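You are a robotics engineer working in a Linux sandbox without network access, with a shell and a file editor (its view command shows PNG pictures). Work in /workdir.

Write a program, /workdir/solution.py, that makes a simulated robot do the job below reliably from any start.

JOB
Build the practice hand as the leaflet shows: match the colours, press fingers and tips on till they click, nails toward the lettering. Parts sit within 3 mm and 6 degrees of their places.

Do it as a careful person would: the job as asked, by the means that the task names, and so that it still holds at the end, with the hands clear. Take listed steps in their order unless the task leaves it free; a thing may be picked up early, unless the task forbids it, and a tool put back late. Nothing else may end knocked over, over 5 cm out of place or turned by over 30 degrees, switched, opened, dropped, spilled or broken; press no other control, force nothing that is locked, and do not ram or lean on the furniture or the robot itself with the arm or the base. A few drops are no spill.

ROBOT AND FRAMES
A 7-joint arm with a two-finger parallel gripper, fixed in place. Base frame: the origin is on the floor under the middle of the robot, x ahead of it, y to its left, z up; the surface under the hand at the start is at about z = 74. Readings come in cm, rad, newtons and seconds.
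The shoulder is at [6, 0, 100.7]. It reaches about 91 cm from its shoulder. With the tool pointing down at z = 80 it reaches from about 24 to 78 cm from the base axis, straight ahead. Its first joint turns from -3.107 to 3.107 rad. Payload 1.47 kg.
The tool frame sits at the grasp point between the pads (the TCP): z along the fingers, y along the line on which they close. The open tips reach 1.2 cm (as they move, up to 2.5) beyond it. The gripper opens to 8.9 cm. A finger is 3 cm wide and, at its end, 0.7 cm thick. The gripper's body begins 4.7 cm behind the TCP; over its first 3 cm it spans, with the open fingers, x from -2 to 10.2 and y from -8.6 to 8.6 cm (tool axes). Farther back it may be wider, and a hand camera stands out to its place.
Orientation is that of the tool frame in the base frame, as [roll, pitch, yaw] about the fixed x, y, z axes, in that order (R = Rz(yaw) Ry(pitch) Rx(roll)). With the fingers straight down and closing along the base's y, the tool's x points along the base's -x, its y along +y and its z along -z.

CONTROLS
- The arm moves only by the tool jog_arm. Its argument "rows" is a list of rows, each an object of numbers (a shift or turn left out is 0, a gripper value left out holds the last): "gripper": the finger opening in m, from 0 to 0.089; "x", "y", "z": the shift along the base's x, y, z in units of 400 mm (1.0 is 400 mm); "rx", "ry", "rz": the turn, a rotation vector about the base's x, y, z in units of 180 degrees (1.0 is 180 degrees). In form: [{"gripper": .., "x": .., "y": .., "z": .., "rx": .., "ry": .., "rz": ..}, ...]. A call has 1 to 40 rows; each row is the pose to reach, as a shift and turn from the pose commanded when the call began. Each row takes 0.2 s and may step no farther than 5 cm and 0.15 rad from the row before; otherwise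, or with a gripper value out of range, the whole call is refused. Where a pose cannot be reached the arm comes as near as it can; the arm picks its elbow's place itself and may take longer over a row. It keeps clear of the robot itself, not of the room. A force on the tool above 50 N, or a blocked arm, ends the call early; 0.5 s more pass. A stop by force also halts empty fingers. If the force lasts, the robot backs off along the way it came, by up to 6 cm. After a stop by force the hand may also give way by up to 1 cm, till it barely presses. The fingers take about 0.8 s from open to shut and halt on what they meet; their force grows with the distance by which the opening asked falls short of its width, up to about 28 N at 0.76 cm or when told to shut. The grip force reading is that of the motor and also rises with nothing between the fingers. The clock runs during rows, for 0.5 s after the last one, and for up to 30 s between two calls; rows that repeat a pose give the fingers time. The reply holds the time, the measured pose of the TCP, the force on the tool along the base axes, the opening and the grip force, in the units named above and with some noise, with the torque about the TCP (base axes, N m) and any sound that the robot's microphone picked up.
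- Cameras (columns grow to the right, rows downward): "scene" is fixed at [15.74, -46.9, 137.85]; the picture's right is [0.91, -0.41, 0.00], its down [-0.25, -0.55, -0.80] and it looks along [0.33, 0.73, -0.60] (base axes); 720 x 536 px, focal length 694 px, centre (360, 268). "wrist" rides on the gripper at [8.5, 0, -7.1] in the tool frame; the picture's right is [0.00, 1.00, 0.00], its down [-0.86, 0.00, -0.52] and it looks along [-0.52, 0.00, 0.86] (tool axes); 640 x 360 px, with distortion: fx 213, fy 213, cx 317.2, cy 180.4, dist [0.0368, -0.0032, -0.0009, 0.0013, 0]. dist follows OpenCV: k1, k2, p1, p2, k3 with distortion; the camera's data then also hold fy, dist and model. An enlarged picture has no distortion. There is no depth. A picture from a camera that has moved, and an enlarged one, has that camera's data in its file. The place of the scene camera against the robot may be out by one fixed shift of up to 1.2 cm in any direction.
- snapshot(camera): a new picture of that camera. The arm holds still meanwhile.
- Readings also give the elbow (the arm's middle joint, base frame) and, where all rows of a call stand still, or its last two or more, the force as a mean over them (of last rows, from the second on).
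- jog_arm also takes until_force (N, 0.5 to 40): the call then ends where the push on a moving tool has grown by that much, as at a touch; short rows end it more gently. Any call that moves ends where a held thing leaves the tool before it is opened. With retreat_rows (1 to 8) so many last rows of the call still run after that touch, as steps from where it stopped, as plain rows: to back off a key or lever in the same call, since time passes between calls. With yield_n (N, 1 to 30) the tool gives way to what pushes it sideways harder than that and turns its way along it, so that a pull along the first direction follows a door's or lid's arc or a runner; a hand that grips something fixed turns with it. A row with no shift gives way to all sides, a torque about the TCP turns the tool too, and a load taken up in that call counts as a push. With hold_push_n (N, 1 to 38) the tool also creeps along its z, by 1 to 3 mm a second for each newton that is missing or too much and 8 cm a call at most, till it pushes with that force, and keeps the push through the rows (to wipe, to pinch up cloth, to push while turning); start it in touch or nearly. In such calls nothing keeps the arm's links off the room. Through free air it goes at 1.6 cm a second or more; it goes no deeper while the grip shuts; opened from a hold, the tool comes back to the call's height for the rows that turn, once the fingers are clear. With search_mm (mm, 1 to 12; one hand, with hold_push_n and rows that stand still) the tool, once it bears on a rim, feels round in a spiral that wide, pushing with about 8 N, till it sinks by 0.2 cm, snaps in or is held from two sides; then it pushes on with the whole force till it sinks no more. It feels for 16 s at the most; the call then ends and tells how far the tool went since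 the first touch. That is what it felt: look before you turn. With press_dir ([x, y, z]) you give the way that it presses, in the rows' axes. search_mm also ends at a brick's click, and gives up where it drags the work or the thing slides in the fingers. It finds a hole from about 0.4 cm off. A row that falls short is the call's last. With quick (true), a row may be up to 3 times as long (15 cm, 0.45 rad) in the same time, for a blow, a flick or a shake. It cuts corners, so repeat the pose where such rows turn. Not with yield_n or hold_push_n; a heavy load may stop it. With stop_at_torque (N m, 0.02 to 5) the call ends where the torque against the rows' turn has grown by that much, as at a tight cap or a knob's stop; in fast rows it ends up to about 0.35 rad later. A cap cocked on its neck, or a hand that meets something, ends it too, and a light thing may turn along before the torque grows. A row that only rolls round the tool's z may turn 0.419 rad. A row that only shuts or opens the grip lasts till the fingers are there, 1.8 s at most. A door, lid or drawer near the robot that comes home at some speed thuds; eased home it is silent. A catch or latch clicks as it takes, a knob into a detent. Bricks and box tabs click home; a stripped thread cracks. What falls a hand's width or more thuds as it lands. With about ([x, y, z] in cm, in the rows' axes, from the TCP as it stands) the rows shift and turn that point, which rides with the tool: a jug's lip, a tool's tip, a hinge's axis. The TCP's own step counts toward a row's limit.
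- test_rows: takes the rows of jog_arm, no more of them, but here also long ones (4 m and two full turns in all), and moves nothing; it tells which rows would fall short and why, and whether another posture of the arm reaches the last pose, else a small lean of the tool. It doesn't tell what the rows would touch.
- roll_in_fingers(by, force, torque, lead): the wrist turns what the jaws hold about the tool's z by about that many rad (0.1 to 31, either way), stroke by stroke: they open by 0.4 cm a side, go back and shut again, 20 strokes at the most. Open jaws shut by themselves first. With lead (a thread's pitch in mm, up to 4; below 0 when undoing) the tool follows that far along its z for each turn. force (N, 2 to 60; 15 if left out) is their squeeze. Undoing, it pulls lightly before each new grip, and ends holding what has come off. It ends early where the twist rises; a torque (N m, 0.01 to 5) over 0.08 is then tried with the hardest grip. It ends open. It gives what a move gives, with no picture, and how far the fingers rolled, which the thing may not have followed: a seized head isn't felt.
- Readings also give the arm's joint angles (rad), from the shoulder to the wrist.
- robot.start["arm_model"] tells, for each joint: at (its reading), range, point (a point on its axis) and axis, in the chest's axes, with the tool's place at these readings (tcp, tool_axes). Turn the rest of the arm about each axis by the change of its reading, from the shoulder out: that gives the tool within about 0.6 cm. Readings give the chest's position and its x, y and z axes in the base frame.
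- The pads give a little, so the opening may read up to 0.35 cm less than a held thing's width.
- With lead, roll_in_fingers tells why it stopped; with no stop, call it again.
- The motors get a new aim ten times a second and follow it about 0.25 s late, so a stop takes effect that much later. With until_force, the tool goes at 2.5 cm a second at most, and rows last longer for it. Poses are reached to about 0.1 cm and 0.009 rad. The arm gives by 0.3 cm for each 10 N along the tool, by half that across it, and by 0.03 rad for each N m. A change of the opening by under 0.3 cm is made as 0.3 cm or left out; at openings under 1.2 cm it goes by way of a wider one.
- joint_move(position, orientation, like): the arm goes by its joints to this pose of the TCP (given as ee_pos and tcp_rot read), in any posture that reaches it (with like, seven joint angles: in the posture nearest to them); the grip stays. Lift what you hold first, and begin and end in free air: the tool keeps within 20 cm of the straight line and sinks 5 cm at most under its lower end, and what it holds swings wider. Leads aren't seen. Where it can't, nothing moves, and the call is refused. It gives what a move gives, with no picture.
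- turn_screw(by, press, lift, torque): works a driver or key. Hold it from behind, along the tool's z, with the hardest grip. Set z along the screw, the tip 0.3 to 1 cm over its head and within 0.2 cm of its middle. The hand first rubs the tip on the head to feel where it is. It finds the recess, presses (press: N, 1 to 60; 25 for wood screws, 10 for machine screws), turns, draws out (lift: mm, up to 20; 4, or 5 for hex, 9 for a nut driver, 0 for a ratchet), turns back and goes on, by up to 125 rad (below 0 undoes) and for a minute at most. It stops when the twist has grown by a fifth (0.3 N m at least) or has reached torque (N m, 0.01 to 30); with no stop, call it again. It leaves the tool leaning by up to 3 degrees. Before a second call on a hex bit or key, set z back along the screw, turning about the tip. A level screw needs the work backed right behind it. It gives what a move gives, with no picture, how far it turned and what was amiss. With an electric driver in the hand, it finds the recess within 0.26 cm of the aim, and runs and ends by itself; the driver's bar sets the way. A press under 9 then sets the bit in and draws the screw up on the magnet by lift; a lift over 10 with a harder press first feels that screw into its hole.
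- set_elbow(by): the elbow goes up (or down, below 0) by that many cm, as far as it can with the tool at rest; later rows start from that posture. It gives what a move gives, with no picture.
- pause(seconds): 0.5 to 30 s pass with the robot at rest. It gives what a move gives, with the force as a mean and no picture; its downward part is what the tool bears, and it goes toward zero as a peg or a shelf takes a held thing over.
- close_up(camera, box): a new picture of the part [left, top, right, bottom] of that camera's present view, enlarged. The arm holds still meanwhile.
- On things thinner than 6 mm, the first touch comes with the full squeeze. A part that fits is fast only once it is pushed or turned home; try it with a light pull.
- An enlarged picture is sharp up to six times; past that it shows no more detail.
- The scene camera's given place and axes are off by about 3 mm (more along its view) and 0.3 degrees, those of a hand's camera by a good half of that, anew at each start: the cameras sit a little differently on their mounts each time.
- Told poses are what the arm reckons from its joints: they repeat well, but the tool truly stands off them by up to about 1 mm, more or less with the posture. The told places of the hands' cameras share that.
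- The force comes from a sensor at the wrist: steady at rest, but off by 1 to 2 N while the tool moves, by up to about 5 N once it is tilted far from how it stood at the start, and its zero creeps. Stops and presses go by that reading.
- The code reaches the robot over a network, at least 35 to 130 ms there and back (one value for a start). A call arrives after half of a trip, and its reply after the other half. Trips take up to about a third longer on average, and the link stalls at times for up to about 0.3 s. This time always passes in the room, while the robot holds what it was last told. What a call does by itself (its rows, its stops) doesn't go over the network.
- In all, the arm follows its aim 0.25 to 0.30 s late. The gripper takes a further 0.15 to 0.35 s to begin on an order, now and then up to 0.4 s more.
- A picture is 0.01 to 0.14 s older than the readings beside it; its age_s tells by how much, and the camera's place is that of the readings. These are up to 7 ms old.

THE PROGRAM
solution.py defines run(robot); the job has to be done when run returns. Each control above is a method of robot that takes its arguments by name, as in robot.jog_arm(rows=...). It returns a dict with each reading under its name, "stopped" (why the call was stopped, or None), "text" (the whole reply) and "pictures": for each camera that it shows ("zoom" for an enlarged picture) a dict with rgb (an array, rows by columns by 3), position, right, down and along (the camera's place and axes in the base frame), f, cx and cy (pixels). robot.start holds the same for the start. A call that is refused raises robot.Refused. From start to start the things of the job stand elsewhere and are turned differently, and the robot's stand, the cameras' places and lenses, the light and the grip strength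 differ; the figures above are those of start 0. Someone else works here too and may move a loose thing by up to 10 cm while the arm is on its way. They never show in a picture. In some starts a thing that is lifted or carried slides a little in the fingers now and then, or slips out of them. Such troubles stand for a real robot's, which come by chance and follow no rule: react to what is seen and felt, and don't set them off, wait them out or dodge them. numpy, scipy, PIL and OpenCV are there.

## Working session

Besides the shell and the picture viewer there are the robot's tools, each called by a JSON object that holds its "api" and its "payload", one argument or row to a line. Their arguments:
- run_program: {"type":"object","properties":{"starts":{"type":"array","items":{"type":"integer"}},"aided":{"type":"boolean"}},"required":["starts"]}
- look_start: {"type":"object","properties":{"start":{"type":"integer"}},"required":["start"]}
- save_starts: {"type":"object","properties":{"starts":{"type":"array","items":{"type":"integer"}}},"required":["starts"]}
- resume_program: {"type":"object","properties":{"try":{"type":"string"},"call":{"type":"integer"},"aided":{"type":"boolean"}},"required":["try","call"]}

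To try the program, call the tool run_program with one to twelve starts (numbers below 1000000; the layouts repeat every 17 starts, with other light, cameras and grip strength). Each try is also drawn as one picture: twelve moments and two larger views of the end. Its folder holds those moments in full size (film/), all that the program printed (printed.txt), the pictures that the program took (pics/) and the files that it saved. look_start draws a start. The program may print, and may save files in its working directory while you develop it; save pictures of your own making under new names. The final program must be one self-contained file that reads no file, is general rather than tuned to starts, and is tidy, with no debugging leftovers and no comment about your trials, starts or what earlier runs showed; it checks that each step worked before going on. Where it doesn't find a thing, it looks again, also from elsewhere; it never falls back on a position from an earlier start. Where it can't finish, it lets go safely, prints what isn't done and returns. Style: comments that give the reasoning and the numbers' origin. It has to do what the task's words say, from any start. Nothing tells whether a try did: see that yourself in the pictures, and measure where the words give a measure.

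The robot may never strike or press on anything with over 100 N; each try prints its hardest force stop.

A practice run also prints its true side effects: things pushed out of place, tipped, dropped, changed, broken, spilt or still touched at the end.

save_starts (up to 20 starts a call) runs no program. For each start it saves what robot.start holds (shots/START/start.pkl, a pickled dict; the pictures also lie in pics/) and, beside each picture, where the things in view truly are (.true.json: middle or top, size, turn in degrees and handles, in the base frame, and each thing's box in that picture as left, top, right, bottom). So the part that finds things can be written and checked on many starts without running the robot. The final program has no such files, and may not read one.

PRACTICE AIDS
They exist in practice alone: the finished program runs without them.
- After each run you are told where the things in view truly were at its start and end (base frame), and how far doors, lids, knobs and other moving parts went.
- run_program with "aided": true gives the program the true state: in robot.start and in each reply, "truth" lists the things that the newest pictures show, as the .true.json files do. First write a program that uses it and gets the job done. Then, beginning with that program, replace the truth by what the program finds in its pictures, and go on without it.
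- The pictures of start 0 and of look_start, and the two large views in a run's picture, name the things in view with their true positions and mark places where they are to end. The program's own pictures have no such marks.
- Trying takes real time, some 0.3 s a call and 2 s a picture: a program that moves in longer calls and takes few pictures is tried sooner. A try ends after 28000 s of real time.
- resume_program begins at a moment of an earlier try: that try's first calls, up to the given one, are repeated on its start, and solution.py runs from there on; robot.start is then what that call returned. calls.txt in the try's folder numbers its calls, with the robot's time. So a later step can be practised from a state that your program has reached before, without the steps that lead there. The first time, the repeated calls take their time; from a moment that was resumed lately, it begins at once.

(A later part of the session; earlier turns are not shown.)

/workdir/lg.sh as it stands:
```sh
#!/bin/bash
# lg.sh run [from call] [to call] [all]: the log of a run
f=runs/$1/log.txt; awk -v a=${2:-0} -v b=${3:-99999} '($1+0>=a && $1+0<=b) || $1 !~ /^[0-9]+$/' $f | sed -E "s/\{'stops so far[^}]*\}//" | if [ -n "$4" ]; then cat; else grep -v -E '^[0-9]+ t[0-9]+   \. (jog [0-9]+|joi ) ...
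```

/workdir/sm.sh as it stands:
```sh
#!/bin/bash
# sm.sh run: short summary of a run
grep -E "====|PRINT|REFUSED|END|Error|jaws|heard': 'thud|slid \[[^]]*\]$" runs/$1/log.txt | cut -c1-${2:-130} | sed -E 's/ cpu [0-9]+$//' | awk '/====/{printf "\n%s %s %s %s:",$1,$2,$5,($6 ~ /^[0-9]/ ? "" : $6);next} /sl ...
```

```bash
cd /workdir; cat src/c_vision.py src/d_find.py
```

```text
# ---------------------------------------------------------------- pictures

def ramp(value, low, high):
    """0 at low, 1 at high (either may be the greater one)."""
    return np.clip((value - low) / (high - low), 0, 1)


class View:
    """An undistorted picture with its camera's pose (x right, y down, z along).  The gains undo
    the camera's colour cast; hand lists what rode with the camera, as (solid, pose)."""

    def __init__(self, picture, pose, gains=(1, 1, 1), hand=()):
        raw = cv2.GaussianBlur(picture["rgb"].astype(np.float32), (0, 0), 0.7)
        self.rgb, self.clipped = raw * np.float32(gains), ramp(raw[..., 0], 232, 250)
        self.hand = list(hand)
        self.shaded = 0.0         # how far an edge counts without its colour, 0 to 1
        self.pose, self.eye = pose, pose[:3, 3]
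        self.f, self.centre = picture["f"], np.array([picture["cx"], picture["cy"]])
        self.size = np.array(self.rgb.shape[1::-1])
        self.maps = {}

    def project(self, points):
        local = (np.asarray(points, float) - self.eye) @ self.pose[:3, :3]
        return self.centre + self.f * local[..., :2] / np.maximum(local[..., 2:], 1e-3)

    def rays(self, pixels):
        flat = (np.asarray(pixels, float) - self.centre) / self.f
        return unit(np.concatenate([flat, np.ones_like(flat[..., :1])], -1)) @ self.pose[:3, :3].T

    def on_level(self, pixels, z):
        rays = self.rays(pixels)
        return self.eye + rays * (z - self.eye[2]) / np.minimum(rays[..., 2:], -1e-3)

    def scale(self, point):
        """Pixels to the cm at a point."""
        return self.f / max((point - self.eye) @ self.pose[:3, 2], 1e-3)

    def shows(self, pixels, margin=0):
        return np.all((pixels >= margin) & (pixels < self.size - margin), axis=-1)

    def read(self, image, pixels):
        """The image at a two-dimensional array of places; pixel i spans i to i + 1."""
        return cv2.remap(image, (pixels - 0.5).astype(np.float32), None, cv2.INTER_LINEAR,
                         borderMode=cv2.BORDER_REPLICATE)

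    def logs(self):
        if "logs" not in self.maps:
            self.maps["logs"] = cv2.split(np.log(cv2.GaussianBlur(self.rgb, (0, 0), 0.7) + 6))
        return self.maps["logs"]

    def balance(self):
        """Gives the green boards their usual colour, if they show, and returns the gains.  They
        are known by how their colour ratios differ from the commonest ones, the wood's."""
        r, g, b = self.logs()
        u, v, lit = r - g, g - b, g > 4.2
        counts, us, vs = np.histogram2d(u[lit], v[lit], (60, 50), ((0, 0.6), (0.2, 0.7)))
        i, j = np.unravel_index(cv2.GaussianBlur(counts, (0, 0), 1.5).argmax(), counts.shape)
        board = (np.hypot(u - us[i] + 0.38, v - vs[j] + 0.22) < 0.11) & lit
        board = cv2.erode(board.astype(np.uint8), np.ones((3, 3))) > 0
        if board.sum() < 1500:
            return np.ones(3)
        gains = np.array([114, 135, 118]) / np.median(self.rgb[board], axis=0)
        self.rgb, self.maps = self.rgb * np.float32(gains), {}
        return gains

    def share(self, colour):
        """How surely each pixel has a colour, 0 to 1.  The ratios u = ln(R/G) and v = ln(G/B)
        do not change with shade; the limits lie between the materials' measured clusters."""
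        if colour not in self.maps:
            r, g, b = self.logs()
            u, v = r - g, g - b
            # Skin is pinker than wood by 0.13.  Where the red clips, the blue alone tells.
            pink = np.maximum(u - 0.7 * v, self.clipped * (0.34 - v))
            lit = ramp(np.maximum(np.maximum(r, g), b), 3.3, 3.7)
            rules = dict(
                red=lambda: (ramp(u, 0.5, 0.75), ramp(v / (abs(u) + 0.01), 0.5, 0.3),
                             ramp(v, -0.45, -0.25), lit),
                orange=lambda: (ramp(u - 0.12 * v, 0.42, 0.56), lit,
                                ramp(v / (abs(u) + 0.01), 0.3, 0.5)),
                green=lambda: (ramp(u, 0.05, -0.1), ramp(v - u, 0.45, 0.7), ramp(v, 0.15, 0.3)),
                blue=lambda: (ramp(v, -0.05, -0.3), ramp(u, 0.15, 0.0)),
                purple=lambda: (ramp(v, -0.02, -0.25), ramp(u, 0.05, 0.2),
                                ramp(u + 2 * v, 0.6, 0.3)),
                gold=lambda: (ramp(v - u, 0.2, 0.4), ramp(v, 0.45, 0.6), ramp(u, -0.12, -0.02)),
                board=lambda: (ramp(u, 0.02, -0.08), ramp(v - u, 0.7, 0.45), ramp(v, -0.1, 0.03)),
                skin=lambda: (ramp(pink, 0.03, 0.1), ramp(u, 0.7, 0.5), ramp(v, -0.02, 0.1),
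                              ramp(r, 3.9, 4.3)),
                wood=lambda: (ramp(abs(u - 0.7 * v), 0.16, 0.08), ramp(v, 0.15, 0.25),
                              ramp(v, 0.75, 0.6), ramp(r, 3.9, 4.3)),
                white=lambda: (ramp(abs(u - 0.04), 0.12, 0.08), ramp(abs(v - 0.06), 0.17, 0.1),
                               ramp(g, 4.2, 4.5)),
                black=lambda: (np.maximum(ramp(r, 4.4, 4.0), ramp(v, 0.22, 0.12)
                                          * ramp(abs(u - 0.04), 0.13, 0.08)),))
            self.maps[colour] = np.prod(rules[colour](), axis=0)
        return self.maps[colour]

    def blobs(self, colour, least):
        """Pixel lists of a colour's patches of so many pixels at least, the largest first."""
        count, labels, stats, _ = cv2.connectedComponentsWithStats(
            (self.share(colour) > 0.5).astype(np.uint8))
        order = [i for i in 1 + np.argsort(-stats[1:, 4]) if stats[i, 4] >= least]
        return [np.argwhere(labels == i)[:, ::-1] + 0.5 for i in order[:20]]


def first_met(things, eye, rays):
    """Depth and colour of what each ray meets first among things, given as (solid, pose)."""
    depth, colours = np.full(len(rays), np.inf), np.full(len(rays), "", object)
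    for solid, pose in things:
        to = carry(pose, solid.middle) - eye
        if np.any(to @ to - (rays @ to) ** 2 < solid.radius ** 2):
            reach, piece = solid.cast(pose, eye, rays)
            nearer = reach < depth
            depth[nearer] = reach[nearer]
            colours[nearer] = np.array(solid.colours, object)[piece[nearer]]
    return depth, colours


def outline(solid, pose, view, others=()):
    """Points (in the solid's frame) at which its edges should show in a view, with their
    outward normals in the picture and the colour within ("" for a crease)."""
    spacing = max(3.0, view.scale(carry(pose, solid.middle)) * min(solid.radius, 4) / 25)
    points, normals, colours = [], [], []

    def along(corners, pixels, colour):
        steps = np.diff(pixels, axis=0)
        lengths = np.linalg.norm(steps, axis=1)
        ends = np.cumsum(lengths)
        at = np.arange(spacing / 2, ends[-1], max(spacing, ends[-1] / 300))
        edge = np.searchsorted(ends, at)
        part = 1 - (ends[edge] - at) / lengths[edge]
        points.append(corners[edge] + part[:, None] * (corners[edge + 1] - corners[edge]))
        normals.append(unit(steps[edge][:, ::-1] * [1, -1]))
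        colours.extend([colour] * len(at))

    for colour, corners in zip(solid.colours, solid.corners):
        if colour:
            pixels = view.project(carry(pose, corners))
            hull = cv2.convexHull(pixels.astype(np.float32), returnPoints=False)[:, 0]
            hull = np.append(hull, hull[0])
            along(corners[hull], pixels[hull], colour)
    for start, end, normal in solid.creases:
        if unit(view.eye - carry(pose, start)) @ pose[:3, :3] @ normal > 0.2:
            ends = np.array([0.9 * start + 0.1 * end, 0.1 * start + 0.9 * end])
            along(ends, view.project(carry(pose, ends)), "")
    points, normals, colours = np.vstack(points), np.vstack(normals), np.array(colours, object)
    pixels = view.project(carry(pose, points))
    keep = view.shows(pixels, 4) & (points[:, 2] > solid.lowest)
    points, normals, colours, pixels = points[keep], normals[keep], colours[keep], pixels[keep]
    # An edge shows where its own colour lies just within it, and neither that colour nor
    # anything nearer lies just beyond it.
    away = np.linalg.norm(carry(pose, points) - view.eye, axis=1)
    rays = view.rays(np.vstack([pixels - normals, pixels + 1.5 * normals]))
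    depth, met = (a.reshape(2, -1) for a in first_met([(solid, pose), *others, *view.hand], view.eye, rays))
    edge = (met[0] == colours) & (met[1] != colours) & (depth[1] > away - 0.12)
    keep = np.where(colours == "", depth.min(0) > away - 0.4, edge & (depth[0] > away - 1.5))
    return points[keep], normals[keep], colours[keep]


def find_edges(view, pixels, normals, colours, reach, scale):
    """How far out along each normal the edge lies, within reach pixels (nan where none)."""
    width = 2 + int(scale > 50)
    # A body's rim takes on the colour of its surroundings: look up to 1.2 mm within it.
    within = width + 1 + int(0.12 * scale)
    steps = np.arange(-int(reach) - within - width, int(reach) + 3 * width + 1)
    places = pixels[:, None] + steps[:, None] * normals[:, None]
    rgb = view.read(view.rgb, places)

    def sides(profile):
        sums = np.cumsum(profile, axis=1)
        means = (sums[:, width:] - sums[:, :-width]) / width
        return means[:, :-width], means[:, width:]

    middles = steps[width:-width] + 0.5
    change = np.linalg.norm(np.subtract(*sides(np.sqrt(rgb))), axis=2)
    score = change / (change + 0.7)
    for colour in set(colours) - {""}:
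        own = colours == colour
        inner, outer = sides(view.read(view.share(colour), places[own]))
        inner = cv2.dilate(inner, np.ones((1, within)), anchor=(within - 1, 0))
        outer = cv2.erode(outer, np.ones((1, width)), anchor=(0, 0))
        score[own] *= view.shaded + (1 - view.shaded) * np.maximum(inner - outer, 0)
    score *= (1 - 0.4 * (middles / (reach + 1)) ** 2) * (np.abs(middles) <= reach + 0.5)
    best = score.argmax(1)
    # The colours tell which edge it is; the steepest change beside it tells just where.
    close = np.clip(best[:, None] + np.arange(-2, 3), 0, len(middles) - 1)
    weight = np.linalg.norm(np.subtract(*sides(rgb)), axis=2)[np.arange(len(best))[:, None], close]
    weight = np.maximum(weight - 0.6 * weight.max(1, keepdims=True), 1e-6)
    offset = (weight * middles[close]).sum(1) / weight.sum(1)
    found = score.max(1) > np.where(colours == "", 0.35, 0.15)
    return np.where(found & view.shows(pixels + offset[:, None] * normals, 2), offset, np.nan)


def fit(solid, pose, views, prior, others=(), reaches=(0.5, 0.35, 0.2, 0.12, 0.08)):
    """Moves a solid till its edges lie on those of the views.  prior(pose) gives what is known
    beforehand, as errors in standard deviations.  Returns the pose and the share of the edges
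    that were found in place (the mean over its colours, so that a peg counts as a body does)."""
    for reach in (*reaches, None):
        about = carry(pose, solid.middle)
        rows, errors, hits = [], [], {}
        for view in views:
            scale = view.scale(about)
            if not view.shows(view.project(about), -scale * solid.radius) or scale > 1000:
                continue
            points, normals, colours = outline(solid, pose, view, others)
            if len(points) < 8:
                continue
            points = carry(pose, points)
            pixels = view.project(points)
            span = max(2.0, (reach or reaches[-1]) * scale)
            offset = find_edges(view, pixels, normals, colours, span, scale)
            found = np.isfinite(offset)
            offset = np.nan_to_num(offset)
            for colour in set(colours):
                good = found & (np.abs(offset) < max(1.5, 0.05 * scale))
                hits.setdefault(colour, []).extend(good[colours == colour])
            slope = np.stack([np.sum((view.project(points + 0.01 * axis) - pixels) * normals, 1)
                              for axis in (X, Y, Z)], 1) / 0.01
            # Errors of neighbouring points go together: a view counts as 30 points, each good
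            # to half a pixel and 0.1 mm, or to a part of the span while that is wide.
            sigma = 0.5 + 0.01 * scale + 0.1 * span
            weight = found * np.sqrt(30 / max(len(points), 30) / (1 + (3 * offset / span) ** 2))
            rows.append(np.hstack([slope, np.cross(points - about, slope)]) * weight[:, None] / sigma)
            errors.append(offset * weight / sigma)
        if not rows:
            return pose, 0.0
        if reach is None:
            counts = np.sqrt([len(h) for h in hits.values()])
            return pose, float(np.average([np.mean(h) for h in hits.values()], weights=counts))
        known = prior(pose)
        rows.append(np.stack([prior(nudge(pose, 1e-4 * e, about)) - known for e in np.eye(6)], 1) / 1e-4)
        lever = min(3, solid.radius / 2)
        rows.append(np.diag([1, 1, 1, lever, lever, lever]) / reach)     # no leaps beyond what was searched
        errors += [-known, np.zeros(6)]
        pose = nudge(pose, np.linalg.lstsq(np.vstack(rows), np.hstack(errors), rcond=None)[0], about)


def near(guess, cm, degrees):
    """A prior: the pose is within so many cm and degrees of a guess, along the guess's axes."""
    back = inverse(guess)

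    def prior(pose):
        local = back @ pose
        return np.hstack([local[:3, 3] / cm, np.degrees(cv2.Rodrigues(local[:3, :3])[0][:, 0]) / degrees])
    return prior


# ---------------------------------------------------------------- recognising the parts

class Part:
    """A part of the kit and what is known about it."""

    def __init__(self, kind, colour, solid):
        self.kind, self.colour, self.solid = kind, colour, solid
        self.name = f"{colour} {kind}" if colour else kind
        self.pose = None          # where it was last seen; None while it is not known
        self.built = False        # on its post or peg
        self.home = False         # felt to be all the way down, and heard to click if it should
        self.misses = []          # tool poses at which taking it from there has failed
        self.right = False        # seen on its seat after that
        self.doubts = 0           # how often it has seemed to slide in the jaws
        self.jams = 0             # how often it has failed to go on
        # Points well within each piece: they must show the piece's colour from any side.
        self.probes = {}
        for own, corners in zip(solid.colours, solid.corners):
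            if own:
                extremes = corners[np.hstack([corners.argmin(0), corners.argmax(0)])]
                self.probes.setdefault(own, []).extend(0.6 * extremes + 0.4 * corners.mean(0))

    def centre(self, pose=None):
        return carry(self.pose if pose is None else pose, self.solid.middle)

    def stands(self):
        return angle(self.pose[:3, 2], Z) < 30


def make_parts():
    """The parts in the order of the leaflet."""
    def both(colours):
        return ([Part("finger", c, finger_solid(c)) for c in colours]
                + [Part("tip", c, tip_solid(c)) for c in colours])
    return ([Part("base", None, base_solid()), Part("ring", None, ring_solid()),
             Part("palm", None, palm_solid())] + both(COLOURS[:1]) + both(COLOURS[1:]))


def resting(part, guess, height_known=0.5):
    """A prior for a part at rest about as guessed: upright on the flat, or lying, perhaps
    with one end on a pin or on a board's edge."""
    level = part.kind != "ring" and angle(guess[:3, 2], Z) < 30
    up, height = inverse(guess)[:3, :3] @ Z, part.centre(guess)[2]

    def prior(pose):
        lean = pose[:2, 2] / 0.003 if level else (pose[2, :3] - up) / [0.5, 0.5, 0.15]
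        return np.append(lean, (part.centre(pose)[2] - height) / height_known)
    return prior


def likeness(part, poses, view):
    """A quick test of many poses: how well the probes show their colours."""
    poses, score = np.array(poses), 0.0
    any_own = np.max([view.share(colour) for colour in part.probes], axis=0)
    for colour, probes in part.probes.items():
        pixels = view.project(np.einsum("nij,pj->npi", poses[:, :3, :3], probes) + poses[:, None, :3, 3])
        # A piece may hide another, so any colour of the part earns half.
        shown = (view.read(view.share(colour), pixels) + view.read(any_own, pixels)) / 2
        share = 1.0 if colour == "skin" else 0.6 / max(len(part.probes) - 1, 1)
        score = score + share * np.mean(shown * view.shows(pixels), axis=1)
    return score / (1.6 if "skin" in part.probes else 0.6)


def patches(view, colour, z, least, most):
    """A colour's patches as points on the level z, those of a fitting area (cm2) only."""
    for pixels in view.blobs(colour, 6):
        points = view.on_level(pixels, z)
        middle = points.mean(0)
        ray = unit(middle - view.eye)
        area = len(pixels) * (ray @ view.pose[:3, 2]) / view.scale(middle) ** 2
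        if least <= area <= most and ray[2] < -0.3:
            yield points


def anchored(poses, anchor, view, pixel):
    """The poses, moved level so that their anchor point shows at a pixel."""
    return [shift(view.on_level(pixel, carry(p, anchor)[2]) - carry(p, anchor)) @ p for p in poses]


def guesses(part, view, floor):
    """Groups of poses for a part on the level floor, a group for each mark of it in a view."""
    headings = range(0, 360, 15)
    if part.kind == "finger":
        anchor = (FINGER_LENGTH[part.colour] + PEG_HEIGHT / 2) * Z
        for points in patches(view, part.colour, floor + 1, 0.08, 1.6):
            pixel = view.project(points).mean(0)
            yield anchored([upright(floor * Z, 0)], anchor, view, pixel)
            yield anchored([lying((floor + 0.95) * Z, h) for h in headings], anchor, view, pixel)
    elif part.kind == "tip":
        for points in patches(view, part.colour, floor + 1, 0.08, 4.5):
            pixel = view.project(points).mean(0)
            for lies, rolls in ((False, [0]), (True, [125, -125]), (True, [0, 60, -60, 180])):
                poses = [lying((floor + 0.9) * Z, h, roll) if lies else upright(floor * Z, h)
                         for h in headings for roll in rolls]
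                # The whole nail may show, or just its free end.
                yield [p for z in (2.2, 2.6, 3.0) for p in anchored(poses, [0, -0.8, z], view, pixel)]
    elif part.kind == "palm":
        for colour, (x, z) in PALM_PEGS.items():
            anchor = [x, 0, z + PEG_HEIGHT / 2]
            for points in patches(view, colour, floor + 5, 0.08, 1.6):
                pixel = view.project(points).mean(0)
                yield anchored([upright(floor * Z, h) for h in range(0, 360, 5)], anchor, view, pixel)
                yield anchored([lying((floor + 1.4) * Z, h, roll) for h in range(0, 360, 5)
                                for roll in (0, 180)], anchor, view, pixel)
    elif part.kind == "ring":
        for points in patches(view, "gold", floor + 1, 6, 35):
            for more in (0, 45, 90, 135):
                yield [upright([*points.mean(0)[:2], floor], long_axis(points) + more)]
    else:
        for points in patches(view, "black", floor + 1, 70, 220):
            yield [upright([*points.mean(0)[:2], floor], long_axis(points))]


def long_axis(points):
    return heading(np.linalg.eigh(np.cov(points[:, :2].T))[1][:, 1])


def hidden(point, view, others, slack):
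    """Whether a point is out of a view, or lies more than slack behind something else."""
    depth = first_met([*others, *view.hand], view.eye, unit(point - view.eye)[None])[0][0]
    return depth < np.linalg.norm(point - view.eye) - slack or not view.shows(view.project(point), 5)


def overlaps(part, pose, others):
    """Whether a part at a pose would lie within other things."""
    probes = carry(pose, next(iter(part.probes.values())))
    return any(solid.contains(at, probes).mean() > 0.3 for solid, at in others)


def in_sight(part, view, others):
    """Whether a view shows enough of a part to tell if it is still there."""
    probes = carry(part.pose, np.vstack(list(part.probes.values())))
    probes = probes[::len(probes) // 20 + 1]
    return (view.scale(part.centre()) > 9 and view.shows(view.project(probes), 8).all()
            and np.mean([hidden(probe, view, others, 0.5) for probe in probes]) < 0.3)


def search(part, views, floor, others=()):
    """Poses at which the views show a part, as (quality, pose), the best first."""
    tries = []
    for view in views:
        for poses in guesses(part, view, floor):
            scores = likeness(part, poses, view)
            pose = poses[scores.argmax()]
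            if (scores.max() > 0.55 and not overlaps(part, pose, others)
                    and not hidden(part.centre(pose), view, others, part.solid.radius)):
                tries.append((scores.max(), pose, view))
    tries.sort(key=lambda t: -t[0])
    fits, begun = [], []
    for _, pose, view in tries:
        if len(begun) < 10 and not any(alike(part, pose, other, 0.4, 12) for other in begun):
            begun.append(pose)
            prior = resting(part, pose)
            pose, quality = fit(part.solid, pose, [view], prior, others, (0.6, 0.5, 0.35, 0.2))
            if quality > 0.3 and not overlaps(part, pose, others):
                fits.append((quality, pose, prior))
    fits.sort(key=lambda t: -t[0])
    found, begun = [], []
    for _, pose, prior in fits:
        if len(begun) < 4 and not any(alike(part, pose, other, 0.3, 10) for other in begun):
            begun.append(pose)
            found.append(fit(part.solid, pose, views, prior, others)[::-1])
    return sorted(found, key=lambda t: -t[0])


def alike(part, a, b, cm, degrees):
    """Whether two poses of a part are the same within limits, as far as its shape tells."""
    across = angle(a[:3, 0], b[:3, 0])
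    across = dict(finger=0, ring=min(across, 180 - across)).get(part.kind, across)
    return (np.linalg.norm(part.centre(a) - part.centre(b)) < cm
            and max(angle(a[:3, 2], b[:3, 2]), across) < degrees)


# ---------------------------------------------------------------- recognising the rest

def roughness(pose, points, views, colour=None):
    """The fine contrast at some points of a thing, relative to its brightness there; nan where
    no view shows them all (in the colour, if one is given)."""
    seen = []
    for view in views:
        pixels = view.project(carry(pose, points))[None]
        scale = view.scale(carry(pose, points[0]))
        if scale > 8 and view.shows(pixels, 2).all() and (
                colour is None or view.read(view.share(colour), pixels).mean() > 0.85):
            grey = view.rgb[..., 1]
            fine, coarse = (view.read(cv2.blur(grey, (int(1 + cm * scale),) * 2), pixels)
                            for cm in (0.1, 1.0))
            seen.append(np.std(fine - coarse) / (coarse.mean() + 20))
    return np.mean(seen) if seen else np.nan


def lettering(base, views):
    """How much more print the base shows on its -y side than on the other; 0 if not seen."""
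    strip = block(np.arange(-2.7, 2.7, 0.1), np.arange(-4.8, -3.2, 0.1), (BASE_SIZE[2],))
    near_side, far_side = (roughness(base @ turn(Z, yaw), strip, views) for yaw in (0, 180))
    return np.nan_to_num(near_side - far_side)


def flat(guess, height_known):
    """A prior for a thing that stands flat at about the guess's height."""
    return lambda pose: np.append(pose[:2, 2] / 0.002, (pose[2, 3] - guess[2, 3]) / height_known)


def find_boards(views, level):
    """The poses of the two boards, up to half a turn; None for one that is not seen."""
    fits = []
    for view in views:
        for points in patches(view, "board", level + BOARD_THICK, 120, 600):
            middle, _, yaw = cv2.minAreaRect(points[:, :2].astype(np.float32))
            for which, more in itertools.product((0, 1), (0, 90)):
                guess = upright([*middle, level], yaw + more)
                pose, quality = fit(board_solid(BOARDS[which][0]), guess, [view], flat(guess, 0.05),
                                    reaches=(2, 1.5, 1, 0.6, 0.4))
                fits.append((quality, which, pose))
    found = [None, None]
    for quality, which, pose in sorted(fits, key=lambda t: -t[0]):
        other = found[1 - which]
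        if quality > 0.45 and found[which] is None and (other is None or apart(other, pose) > 15):
            found[which] = pose
    return found


def face_pins(board, pose, views):
    """The board's pose or the half-turned one, whichever has its pins where some show."""
    _, places, _, height = board
    spot = block(np.linspace(-0.6, 0.6, 9), np.linspace(-0.6, 0.6, 9), (BOARD_THICK + height / 2,))

    def evidence(pose):      # a plain board is rough by about 0.01, one with a pin by 0.08
        return np.nansum([min(roughness(pose @ shift(x, y, 0), spot, views, "board"), 0.07) - 0.04
                          for x, y in places])
    return max(pose, pose @ turn(Z, 180), key=evidence)


def find_leaflet(views, base):
    """The leaflet's pose, from its white face with wood before it and beside it; or None."""
    solid = leaflet_solid()
    inside = [(x, 0.45 * up, 0.89 * up) for x in np.linspace(-19.5, 19.5, 9) for up in (1.5, 3)]
    before = [(x, -1.5, 0) for x in np.linspace(-19.5, 19.5, 9)]
    beside = [(x, 0.45 * up, 0.89 * up) for x in (-23, 23) for up in (1, 3, 5)]
    places = base[:3, 3] + block(np.arange(-46, 47, 1.5), np.arange(-46, 47, 1.5), (0,))
    best = (0.0, None)
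    for yaw in range(0, 360, 4):
        axes = turn(Z, yaw)[:3, :3]
        away = (places - base[:3, 3]) @ axes
        ahead = places[(away[:, 1] > 7) & (away[:, 1] < 35) & (np.abs(away[:, 0]) < 25)]
        score = 1.0
        for colour, probes in (("white", inside), ("wood", before), ("wood", beside)):
            pixels = [view.project(ahead[:, None] + probes @ axes.T) for view in views]
            seen = sum(view.shows(p) for view, p in zip(views, pixels))
            shown = sum(view.read(view.share(colour), p) * view.shows(p) for view, p in zip(views, pixels))
            score = score * np.mean((shown + 0.1) / (seen + 0.2), axis=1)
        best = max(best, (score.max(), upright(ahead[score.argmax()], yaw)), key=lambda t: t[0])
    if best[0] > 0.4:
        return fit(solid, best[1], views, flat(best[1], 0.05), reaches=(1.5, 1, 0.6))[0]
```

```bash
cd /workdir; ./sm.sh 021_start6 | cut -c1-200 | head -70
```

```text
      10 t11 jaws 0.82 [0.28 -0.04 -0.02]
42 t29 ring : [0.04,0.08,0.09]
73 t76 palm : [0.04,0.03,0.01]
128 t144 red finger: [-0.04,0.03,0.08]
189 t220 red tip: [-0.06,0.03,0.84]
286 t343 orange finger: [-0.02,0.01,0.71]
347 t420 green finger: [0.02,0.03,0.12]
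405 t493 blue finger: [-0.01,0.00,0.11]
465 t572 purple finger: [-0.03,-0.01,0.07]
499 t612 orange tip: [-0.09,0.04,0.83]
566 t701 green tip: [-0.02,0.02,0.56]
628 t780 blue tip: [-0.01,0.08,0.85]
690 t858 purple tip:
      696 t864 PRINT Trying again: no way to take the purple tip
      701 t866 PRINT Trying again: no way to take the purple tip
      706 t869 PRINT Trying again: no way to take the purple tip
      711 t872 PRINT Trying again: no way to take the purple tip
      716 t874 PRINT Trying again: no way to take the purple tip [0.06,0.01,0.71]
779 t952 None :
      801 t974 PRINT Trying again: the hand touched something over the red tip
      809 t981 PRINT Trying again: the hand touched something over the red tip
      817 t989 PRINT Trying again: the hand touched something over the red tip
      825 t996 PRINT Trying again: the hand touched something over the red tip
      833 t1004 PRINT Trying again: the hand touched something over the red tip
      841 t1012 PRINT Trying again: the hand touched something over the red tip
      849 t1020 PRINT Trying again: the hand touched something over the red tip
      861 t1036 PRINT Trying again: the hand touched something over the red tip
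      869 t1044 PRINT Trying again: the hand touched something over the red tip
      881 t1060 PRINT Trying again: the hand touched something over the red tip
      889 t1068 PRINT Trying again: the hand touched something over the red tip
      897 t1075 PRINT Trying again: the hand touched something over the red tip
      909 t1091 PRINT Trying again: the hand touched something over the red tip
      917 t1099 PRINT Trying again: the hand touched something over the red tip
      928 t1112 PRINT Trying again: the red tip is not on its seat
      947 t1141 PRINT Trying again: stopped in row 11: the force on the tool passed its limit at 84 N (the readings are from after the s
      948 t1143 PRINT Trying again: stopped in row 2: the force on the tool passed its limit at 63 N (the readings are from after the st
      949 t1144 PRINT Trying again: stopped in row 2: the force on the tool passed its limit at 62 N (the readings are from after the st
      950 t1146 PRINT Trying again: stopped in row 2: the force on the tool passed its limit at 64 N (the readings are from after the st
      951 t1147 PRINT Trying again: stopped in row 2: the force on the tool passed its limit at 65 N (the readings are from after the st
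      952 t1148 PRINT Trying again: stopped in row 2: the force on the tool passed its limit at 63 N (the readings are from after the st
      953 t1150 PRINT Trying again: stopped in row 2: the force on the tool passed its limit at 64 N (the readings are from after the st
      954 t1151 PRINT Trying again: stopped in row 2: the force on the tool passed its limit at 62 N (the readings are from after the st
      955 t1152 PRINT Trying again: stopped in row 2: the force on the tool passed its limit at 65 N (the readings are from after the st
      956 t1154 PRINT Trying again: stopped in row 2: the force on the tool passed its limit at 63 N (the readings are from after the st
      957 t1155 PRINT Trying again: stopped in row 2: the force on the tool passed its limit at 64 N (the readings are from after the st
      958 t1157 PRINT Trying again: stopped in row 2: the force on the tool passed its limit at 66 N (the readings are from after the st
      959 t1158 PRINT Trying again: stopped in row 2: the force on the tool passed its limit at 66 N (the readings are from after the st
      960 t1160 PRINT Trying again: stopped in row 2: the force on the tool passed its limit at 64 N (the readings are from after the st
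      961 t1161 PRINT Trying again: stopped in row 2: the force on the tool passed its limit at 65 N (the readings are from after the st
      962 t1162 PRINT Trying again: stopped in row 2: the force on the tool passed its limit at 65 N (the readings are from after the st
      963 t1164 PRINT Trying again: stopped in row 2: the force on the tool passed its limit at 63 N (the readings are from after the st
      964 t1165 PRINT Trying again: stopped in row 2: the force on the tool passed its limit at 64 N (the readings are from after the st
      965 t1167 PRINT Trying again: stopped in row 2: the force on the tool passed its limit at 63 N (the readings are from after the st
      966 t1168 PRINT Trying again: stopped in row 2: the force on the tool passed its limit at 64 N (the readings are from after the st
      967 t1169 PRINT Trying again: stopped in row 2: the force on the tool passed its limit at 64 N (the readings are from after the st
      968 t1171 PRINT Trying again: stopped in row 2: the force on the tool passed its limit at 61 N (the readings are from after the st
      968 t1171 PRINT Giving up: too many tries
      969 t1172 PRINT While withdrawing: stopped in row 2: the force on the tool passed its limit at 63 N (the readings are from after t
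      970 t1174 PRINT While withdrawing: stopped in row 2: the force on the tool passed its limit at 63 N (the readings are from after t
      971 t1175 PRINT While withdrawing: stopped in row 2: the force on the tool passed its limit at 63 N (the readings are from after t
      971 t1175 PRINT Not done: red tip
      971 t1175 END
```

```bash
cd /workdir; ./lg.sh 021_start6 690 730 all | cut -c1-200; echo ......; ./lg.sh 021_start6 775 812 all
```

```text
690 t858 confirm blue tip q 0.91 v1 moved [-0.06 0.02 0.00] 0.4 T(0) d[0.02 0.00 -0.00] tilt 0/1 yaw 40/40
690 t858 seated blue tip [-0.03 0.05 0.00] [-0.3 -0.1 0.3] T(0) d[0.02 0.00 -0.00] tilt 0/1 yaw 40/40
690 t858 ==== build purple tip 1 cpu 43
691 t861   . jog 8  [44.27 40.83 95.36] F [-0.7 0.3 -0.5] o 2.84 0.10   
692 t863   . jog 7  [48.20 30.72 85.41] F [-0.4 0.5 -0.5] o 2.84 0.10   
692 t863 cfm travelled 15 [0.6 0.2 -0.0 2.2 -0.0 0.5 0.0] [-0.3 0.0 0.3 -0.0 -0.1 0.0 0.1]
693 t864   . pau  {'seconds': 0.5} [48.20 30.67 85.37] F [-0.4 0.1 -0.9] o 2.84 0.10   
696 t864 confirm purple tip q 0.98 v1 moved [-0.23 0.18 0.22] 10.1 T(0) d[0.05 -0.03 -0.51] tilt 86/91 yaw -5/15
696 t864 PRINT Trying again: no way to take the purple tip
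696 t864   == step purple tip 2 cpu 44
697 t865   . jog 1  [47.94 30.84 85.61] F [-0.4 0.0 -0.6] o 2.84 0.10   
697 t865  travelled 1 [0.6 0.2 -0.0 2.2 -0.0 0.5 0.0] [-0.3 0.0 0.3 0.0 -0.1 -0.0 0.1]
698 t866   . pau  {'seconds': 0.5} [47.97 30.84 85.63] F [-0.4 0.0 -0.6] o 2.84 0.10   
701 t866 confirm purple tip q 0.97 v1 moved [0.00 -0.02 0.07] 0.9 T(0) d[0.05 -0.04 -0.44] tilt 87/91 yaw -2/15
701 t866 PRINT Trying again: no way to take the purple tip
701 t866   == step purple tip 3 cpu 44
702 t868   . jog 1  [47.99 30.84 85.64] F [-0.4 0.0 -0.9] o 2.84 0.10   
702 t868  travelled 1 [0.6 0.2 -0.0 2.2 -0.0 0.5 0.0] [-0.3 0.0 0.3 -0.0 -0.1 0.0 0.1]
703 t869   . pau  {'seconds': 0.5} [47.98 30.84 85.63] F [-0.4 0.2 -0.9] o 2.84 0.00   
706 t869 confirm purple tip q 0.98 v1 moved [-0.00 -0.01 0.04] 0.7 T(0) d[0.05 -0.05 -0.40] tilt 87/91 yaw 1/15
706 t869 PRINT Trying again: no way to take the purple tip
706 t869   == step purple tip 4 cpu 45
707 t871   . jog 1  [47.97 30.85 85.73] F [-0.3 0.0 -0.9] o 2.84 0.00   
707 t871  travelled 1 [0.6 0.2 -0.0 2.2 -0.0 0.5 0.0] [-0.3 0.0 0.3 -0.0 -0.1 0.0 0.1]
708 t872   . pau  {'seconds': 0.5} [47.98 30.86 85.72] F [-0.4 0.2 -0.8] o 2.84 0.10   
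711 t872 confirm purple tip q 0.98 v1 moved [0.00 0.03 0.02] 1.2 T(0) d[0.05 -0.03 -0.38] tilt 89/91 yaw 6/15
711 t872 PRINT Trying again: no way to take the purple tip
711 t872   == step purple tip 5 cpu 45
712 t873   . jog 1  [47.98 30.86 85.73] F [-0.3 0.1 -0.8] o 2.84 0.00   
712 t873  travelled 1 [0.6 0.2 -0.0 2.2 -0.0 0.5 0.0] [-0.3 0.0 0.3 -0.0 -0.1 0.0 0.1]
713 t874   . pau  {'seconds': 0.5} [47.98 30.86 85.73] F [-0.3 0.2 -0.9] o 2.84 0.20   
716 t874 confirm purple tip q 0.99 v1 moved [-0.00 -0.00 0.03] 0.3 T(0) d[0.05 -0.03 -0.35] tilt 89/91 yaw 7/15
716 t874 PRINT Trying again: no way to take the purple tip
716 t874   == step purple tip 6 cpu 45
717 t876   . jog 1  [47.96 30.85 85.71] F [-0.5 0.4 -0.8] o 2.84 0.20   
717 t876  travelled 1 [0.6 0.2 -0.0 2.2 -0.0 0.5 0.0] [-0.3 0.0 0.3 0.0 -0.1 -0.0 0.1]
718 t877   . pau  {'seconds': 0.5} [47.96 30.83 85.70] F [-0.5 0.2 -0.9] o 2.84 0.00   
721 t877 confirm purple tip q 0.98 v1 moved [-0.00 0.01 0.33] 3.0 T(0) d[0.05 -0.02 -0.02] tilt 92/91 yaw 19/15
721 t877 grasp purple tip stand merit -0.30 lean 47 camz -0.73 w 1.73 open 2.93 q [0.4 0.7 0.1 1.9 1.2 0.9 0.9]
722 t878   . jog 1  [47.96 30.83 85.70] F [-0.5 0.3 -0.8] o 2.84 0.00   
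723 t881   . jog 9  [49.26 30.63 81.19] F [-0.2 0.1 -0.8] o 2.84 0.00   
724 t884   . jog 9  [53.15 34.25 79.96] F [-1.0 0.1 -1.2] o 2.84 0.10   
724 t884  travelled 18 [0.4 0.6 0.0 1.9 1.1 0.9 0.9] [-0.3 0.0 0.3 0.0 -0.2 -0.1 0.1]
725 t885   . pau  {'seconds': 0.5} [53.13 34.24 79.96] F [-1.0 0.1 -1.0] o 2.84 0.10   
726 t885 confirm purple tip q 0.78 v1 moved [-0.00 0.02 -0.03] 1.7 T(0) d[0.04 0.00 -0.05] tilt 91/91 yaw 15/15
726 t885 grasp purple tip stand merit -0.30 lean 46 camz -0.72 w 1.73 open 2.93 q [0.4 0.6 0.0 1.9 1.2 0.8 0.9]
727 t886   . jog 1  [53.10 34.24 79.87] F [-0.9 0.0 -1.1] o 2.84 0.00   
728 t888   . jog 7 {'until_force': 4.0} [53.14 34.33 76.85] F [-0.8 0.2 -1.2] o 2.84 0.00   
729 t889   . jog 1  [53.15 34.34 76.86] F [-0.5 0.2 -1.1] o 1.68 28.00   
730 t890   . jog 2  [53.07 34.30 78.81] F [-1.0 0.2 -1.2] o 1.68 27.70   
......
775 t949   . jog 1  [24.78 61.81 91.48] F [0.2 0.3 -0.2] o 2.76 0.10   
776 t951   . jog 4  [24.82 61.83 98.49] F [0.0 0.3 -0.3] o 2.76 0.00   
776 t951   == step purple tip 10 cpu 47
777 t952   . pau  {'seconds': 0.5} [24.83 61.82 98.45] F [0.0 0.3 -0.3] o 2.76 0.10   
779 t952 confirm purple tip q 0.84 v1 moved [-0.02 -0.03 0.00] 0.3 T(0) d[0.04 0.05 0.03] tilt 0/1 yaw 39/39
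779 t952 seated purple tip [-0.04 -0.02 0.00] [-0.3 0.0 0.1] T(0) d[0.04 0.05 0.03] tilt 0/1 yaw 39/39
779 t952 ==== build None 1 cpu 47
780 t955   . jog 12  [22.72 61.03 102.46] F [0.2 0.0 -0.2] o 2.76 0.00   
781 t958   . jog 11  [20.85 60.06 99.73] F [0.2 0.1 -0.8] o 2.76 0.00   
781 t958 cfm travelled 23 [1.4 0.5 -0.2 1.2 0.1 1.4 2.7] [0.0 -0.0 -0.0 0.0 0.0 -0.0 -0.0]
782 t960   . pau  {'seconds': 0.5} [20.85 60.06 99.73] F [0.3 0.3 -0.3] o 2.76 0.20   
788 t962   . jog 9  [19.90 59.30 99.72] F [0.3 0.1 -0.3] o 2.76 0.10   
788 t962 cfm travelled 9 [1.5 0.5 -0.2 1.3 0.1 1.4 1.7] [-0.1 -0.0 0.1 0.0 -0.0 -0.0 0.0]
789 t964   . pau  {'seconds': 0.5} [19.85 59.29 99.69] F [0.0 0.2 -0.3] o 2.76 0.10   
794 t964 confirm red tip q 0.63 v2 moved [-0.10 0.16 0.04] 8.0 T(0) d[-0.06 0.02 -0.09] tilt 0/1 yaw 31/32
794 t964 seated red tip [0.04 -0.01 0.03] [-0.1 0.3 -8.6] T(0) d[-0.06 0.02 -0.09] tilt 0/1 yaw 31/32
794 t964 confirm orange tip q 0.98 v2 moved [0.02 0.02 0.06] 1.1 T(0) d[0.01 0.00 0.05] tilt 1/0 yaw 38/38
794 t964 seated orange tip [0.08 0.09 0.07] [-0.8 0.1 -1.6] T(0) d[0.01 0.00 0.05] tilt 1/0 yaw 38/38
794 t964 confirm green tip q 0.89 v2 moved [0.02 -0.04 0.05] 0.9 T(0) d[0.01 -0.01 0.03] tilt 1/0 yaw 41/41
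794 t964 seated green tip [-0.04 -0.03 0.04] [-0.6 0.0 1.2] T(0) d[0.01 -0.01 0.03] tilt 1/0 yaw 41/41
794 t964 confirm blue tip q 0.97 v2 moved [0.05 -0.02 0.05] 0.8 T(0) d[0.02 -0.04 0.04] tilt 1/1 yaw 39/40
794 t964 seated blue tip [-0.01 -0.02 0.05] [-1.0 0.3 0.0] T(0) d[0.02 -0.04 0.04] tilt 1/1 yaw 39/40
794 t964 confirm purple tip q 0.95 v2 moved [-0.01 -0.02 0.01] 1.0 T(0) d[0.03 0.03 0.04] tilt 1/1 yaw 39/39
794 t964 seated purple tip [-0.07 -0.05 0.01] [-0.8 0.4 -0.6] T(0) d[0.03 0.03 0.04] tilt 1/1 yaw 39/39
794 t964   == step red tip 8 cpu 48
796 t964 confirm red tip q 0.70 v1 moved [-0.07 -0.02 -0.03] 0.4 T(0) d[-0.13 -0.00 -0.12] tilt 0/1 yaw 31/32
796 t964 seated red tip [-0.03 0.03 0.00] [0.1 0.4 -8.3] T(0) d[-0.13 -0.00 -0.12] tilt 0/1 yaw 31/32
797 t966   . jog 2  [19.85 59.24 101.76] F [0.2 0.5 -0.5] o 2.76 0.00   
798 t967   . jog 1  [19.84 59.23 101.75] F [0.1 0.5 -0.5] o 3.16 0.20   
799 t970   . jog 11  [16.81 55.58 92.81] F [-0.3 0.2 0.0] o 3.16 0.00   
799 t970 cfm travelled 11 [1.4 0.4 -0.0 1.7 0.0 1.1 0.8] [-0.1 -0.0 0.1 -0.0 -0.0 0.0 0.0]
800 t971   . jog 1  [16.81 55.57 92.78] F [-0.1 0.4 -0.4] o 3.16 0.00   
801 t974   . jog 11 {'until_force': 4.0} [16.83 55.61 89.14] F [-0.1 0.1 -0.2] o 3.16 0.10  stopped in row 10: FORCE 
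801 t974 PRINT Trying again: the hand touched something over the red tip
801 t974   == step red tip 9 cpu 48
802 t975   . pau  {'seconds': 0.5} [16.84 55.62 89.16] F [0.0 0.2 -0.3] o 3.16 0.10   
804 t975 confirm red tip q 0.68 v1 moved [0.02 -0.06 -0.00] 0.6 T(0) d[-0.12 -0.06 -0.12] tilt 1/1 yaw 31/32
804 t975 seated red tip [-0.05 -0.01 0.00] [0.7 0.4 -8.2] T(0) d[-0.12 -0.06 -0.12] tilt 1/1 yaw 31/32
805 t976   . jog 2  [16.86 55.50 92.20] F [0.0 0.5 -0.4] o 3.16 0.00   
806 t977   . jog 1  [16.86 55.52 92.20] F [-0.2 0.5 -0.4] o 3.16 0.00   
807 t978   . jog 1  [16.87 55.42 92.69] F [0.3 0.3 -0.4] o 3.16 0.00   
807 t978 cfm travelled 1 [1.4 0.3 -0.0 1.7 0.0 1.1 0.8] [-0.1 0.0 0.1 0.0 -0.0 -0.0 0.0]
808 t979   . jog 1  [16.89 55.45 92.73] F [0.2 0.5 -0.4] o 3.16 0.10   
809 t981   . jog 11 {'until_force': 4.0} [16.93 55.50 89.17] F [-0.1 0.0 0.1] o 3.16 0.10  stopped in row 10: FORCE 
809 t981 PRINT Trying again: the hand touched something over the red tip
809 t981   == step red tip 10 cpu 48
810 t982   . pau  {'seconds': 0.5} [16.93 55.51 89.17] F [-0.2 0.1 -0.1] o 3.16 0.00   
812 t982 confirm red tip q 0.63 v1 moved [-0.12 0.03 0.00] 1.9 T(0) d[-0.14 -0.03 -0.12] tilt 3/1 yaw 31/31
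812 t982 seated red tip [-0.13 0.15 0.01] [2.5 0.5 -8.1] T(0) d[-0.14 -0.03 -0.12] tilt 3/1 yaw 31/31
```

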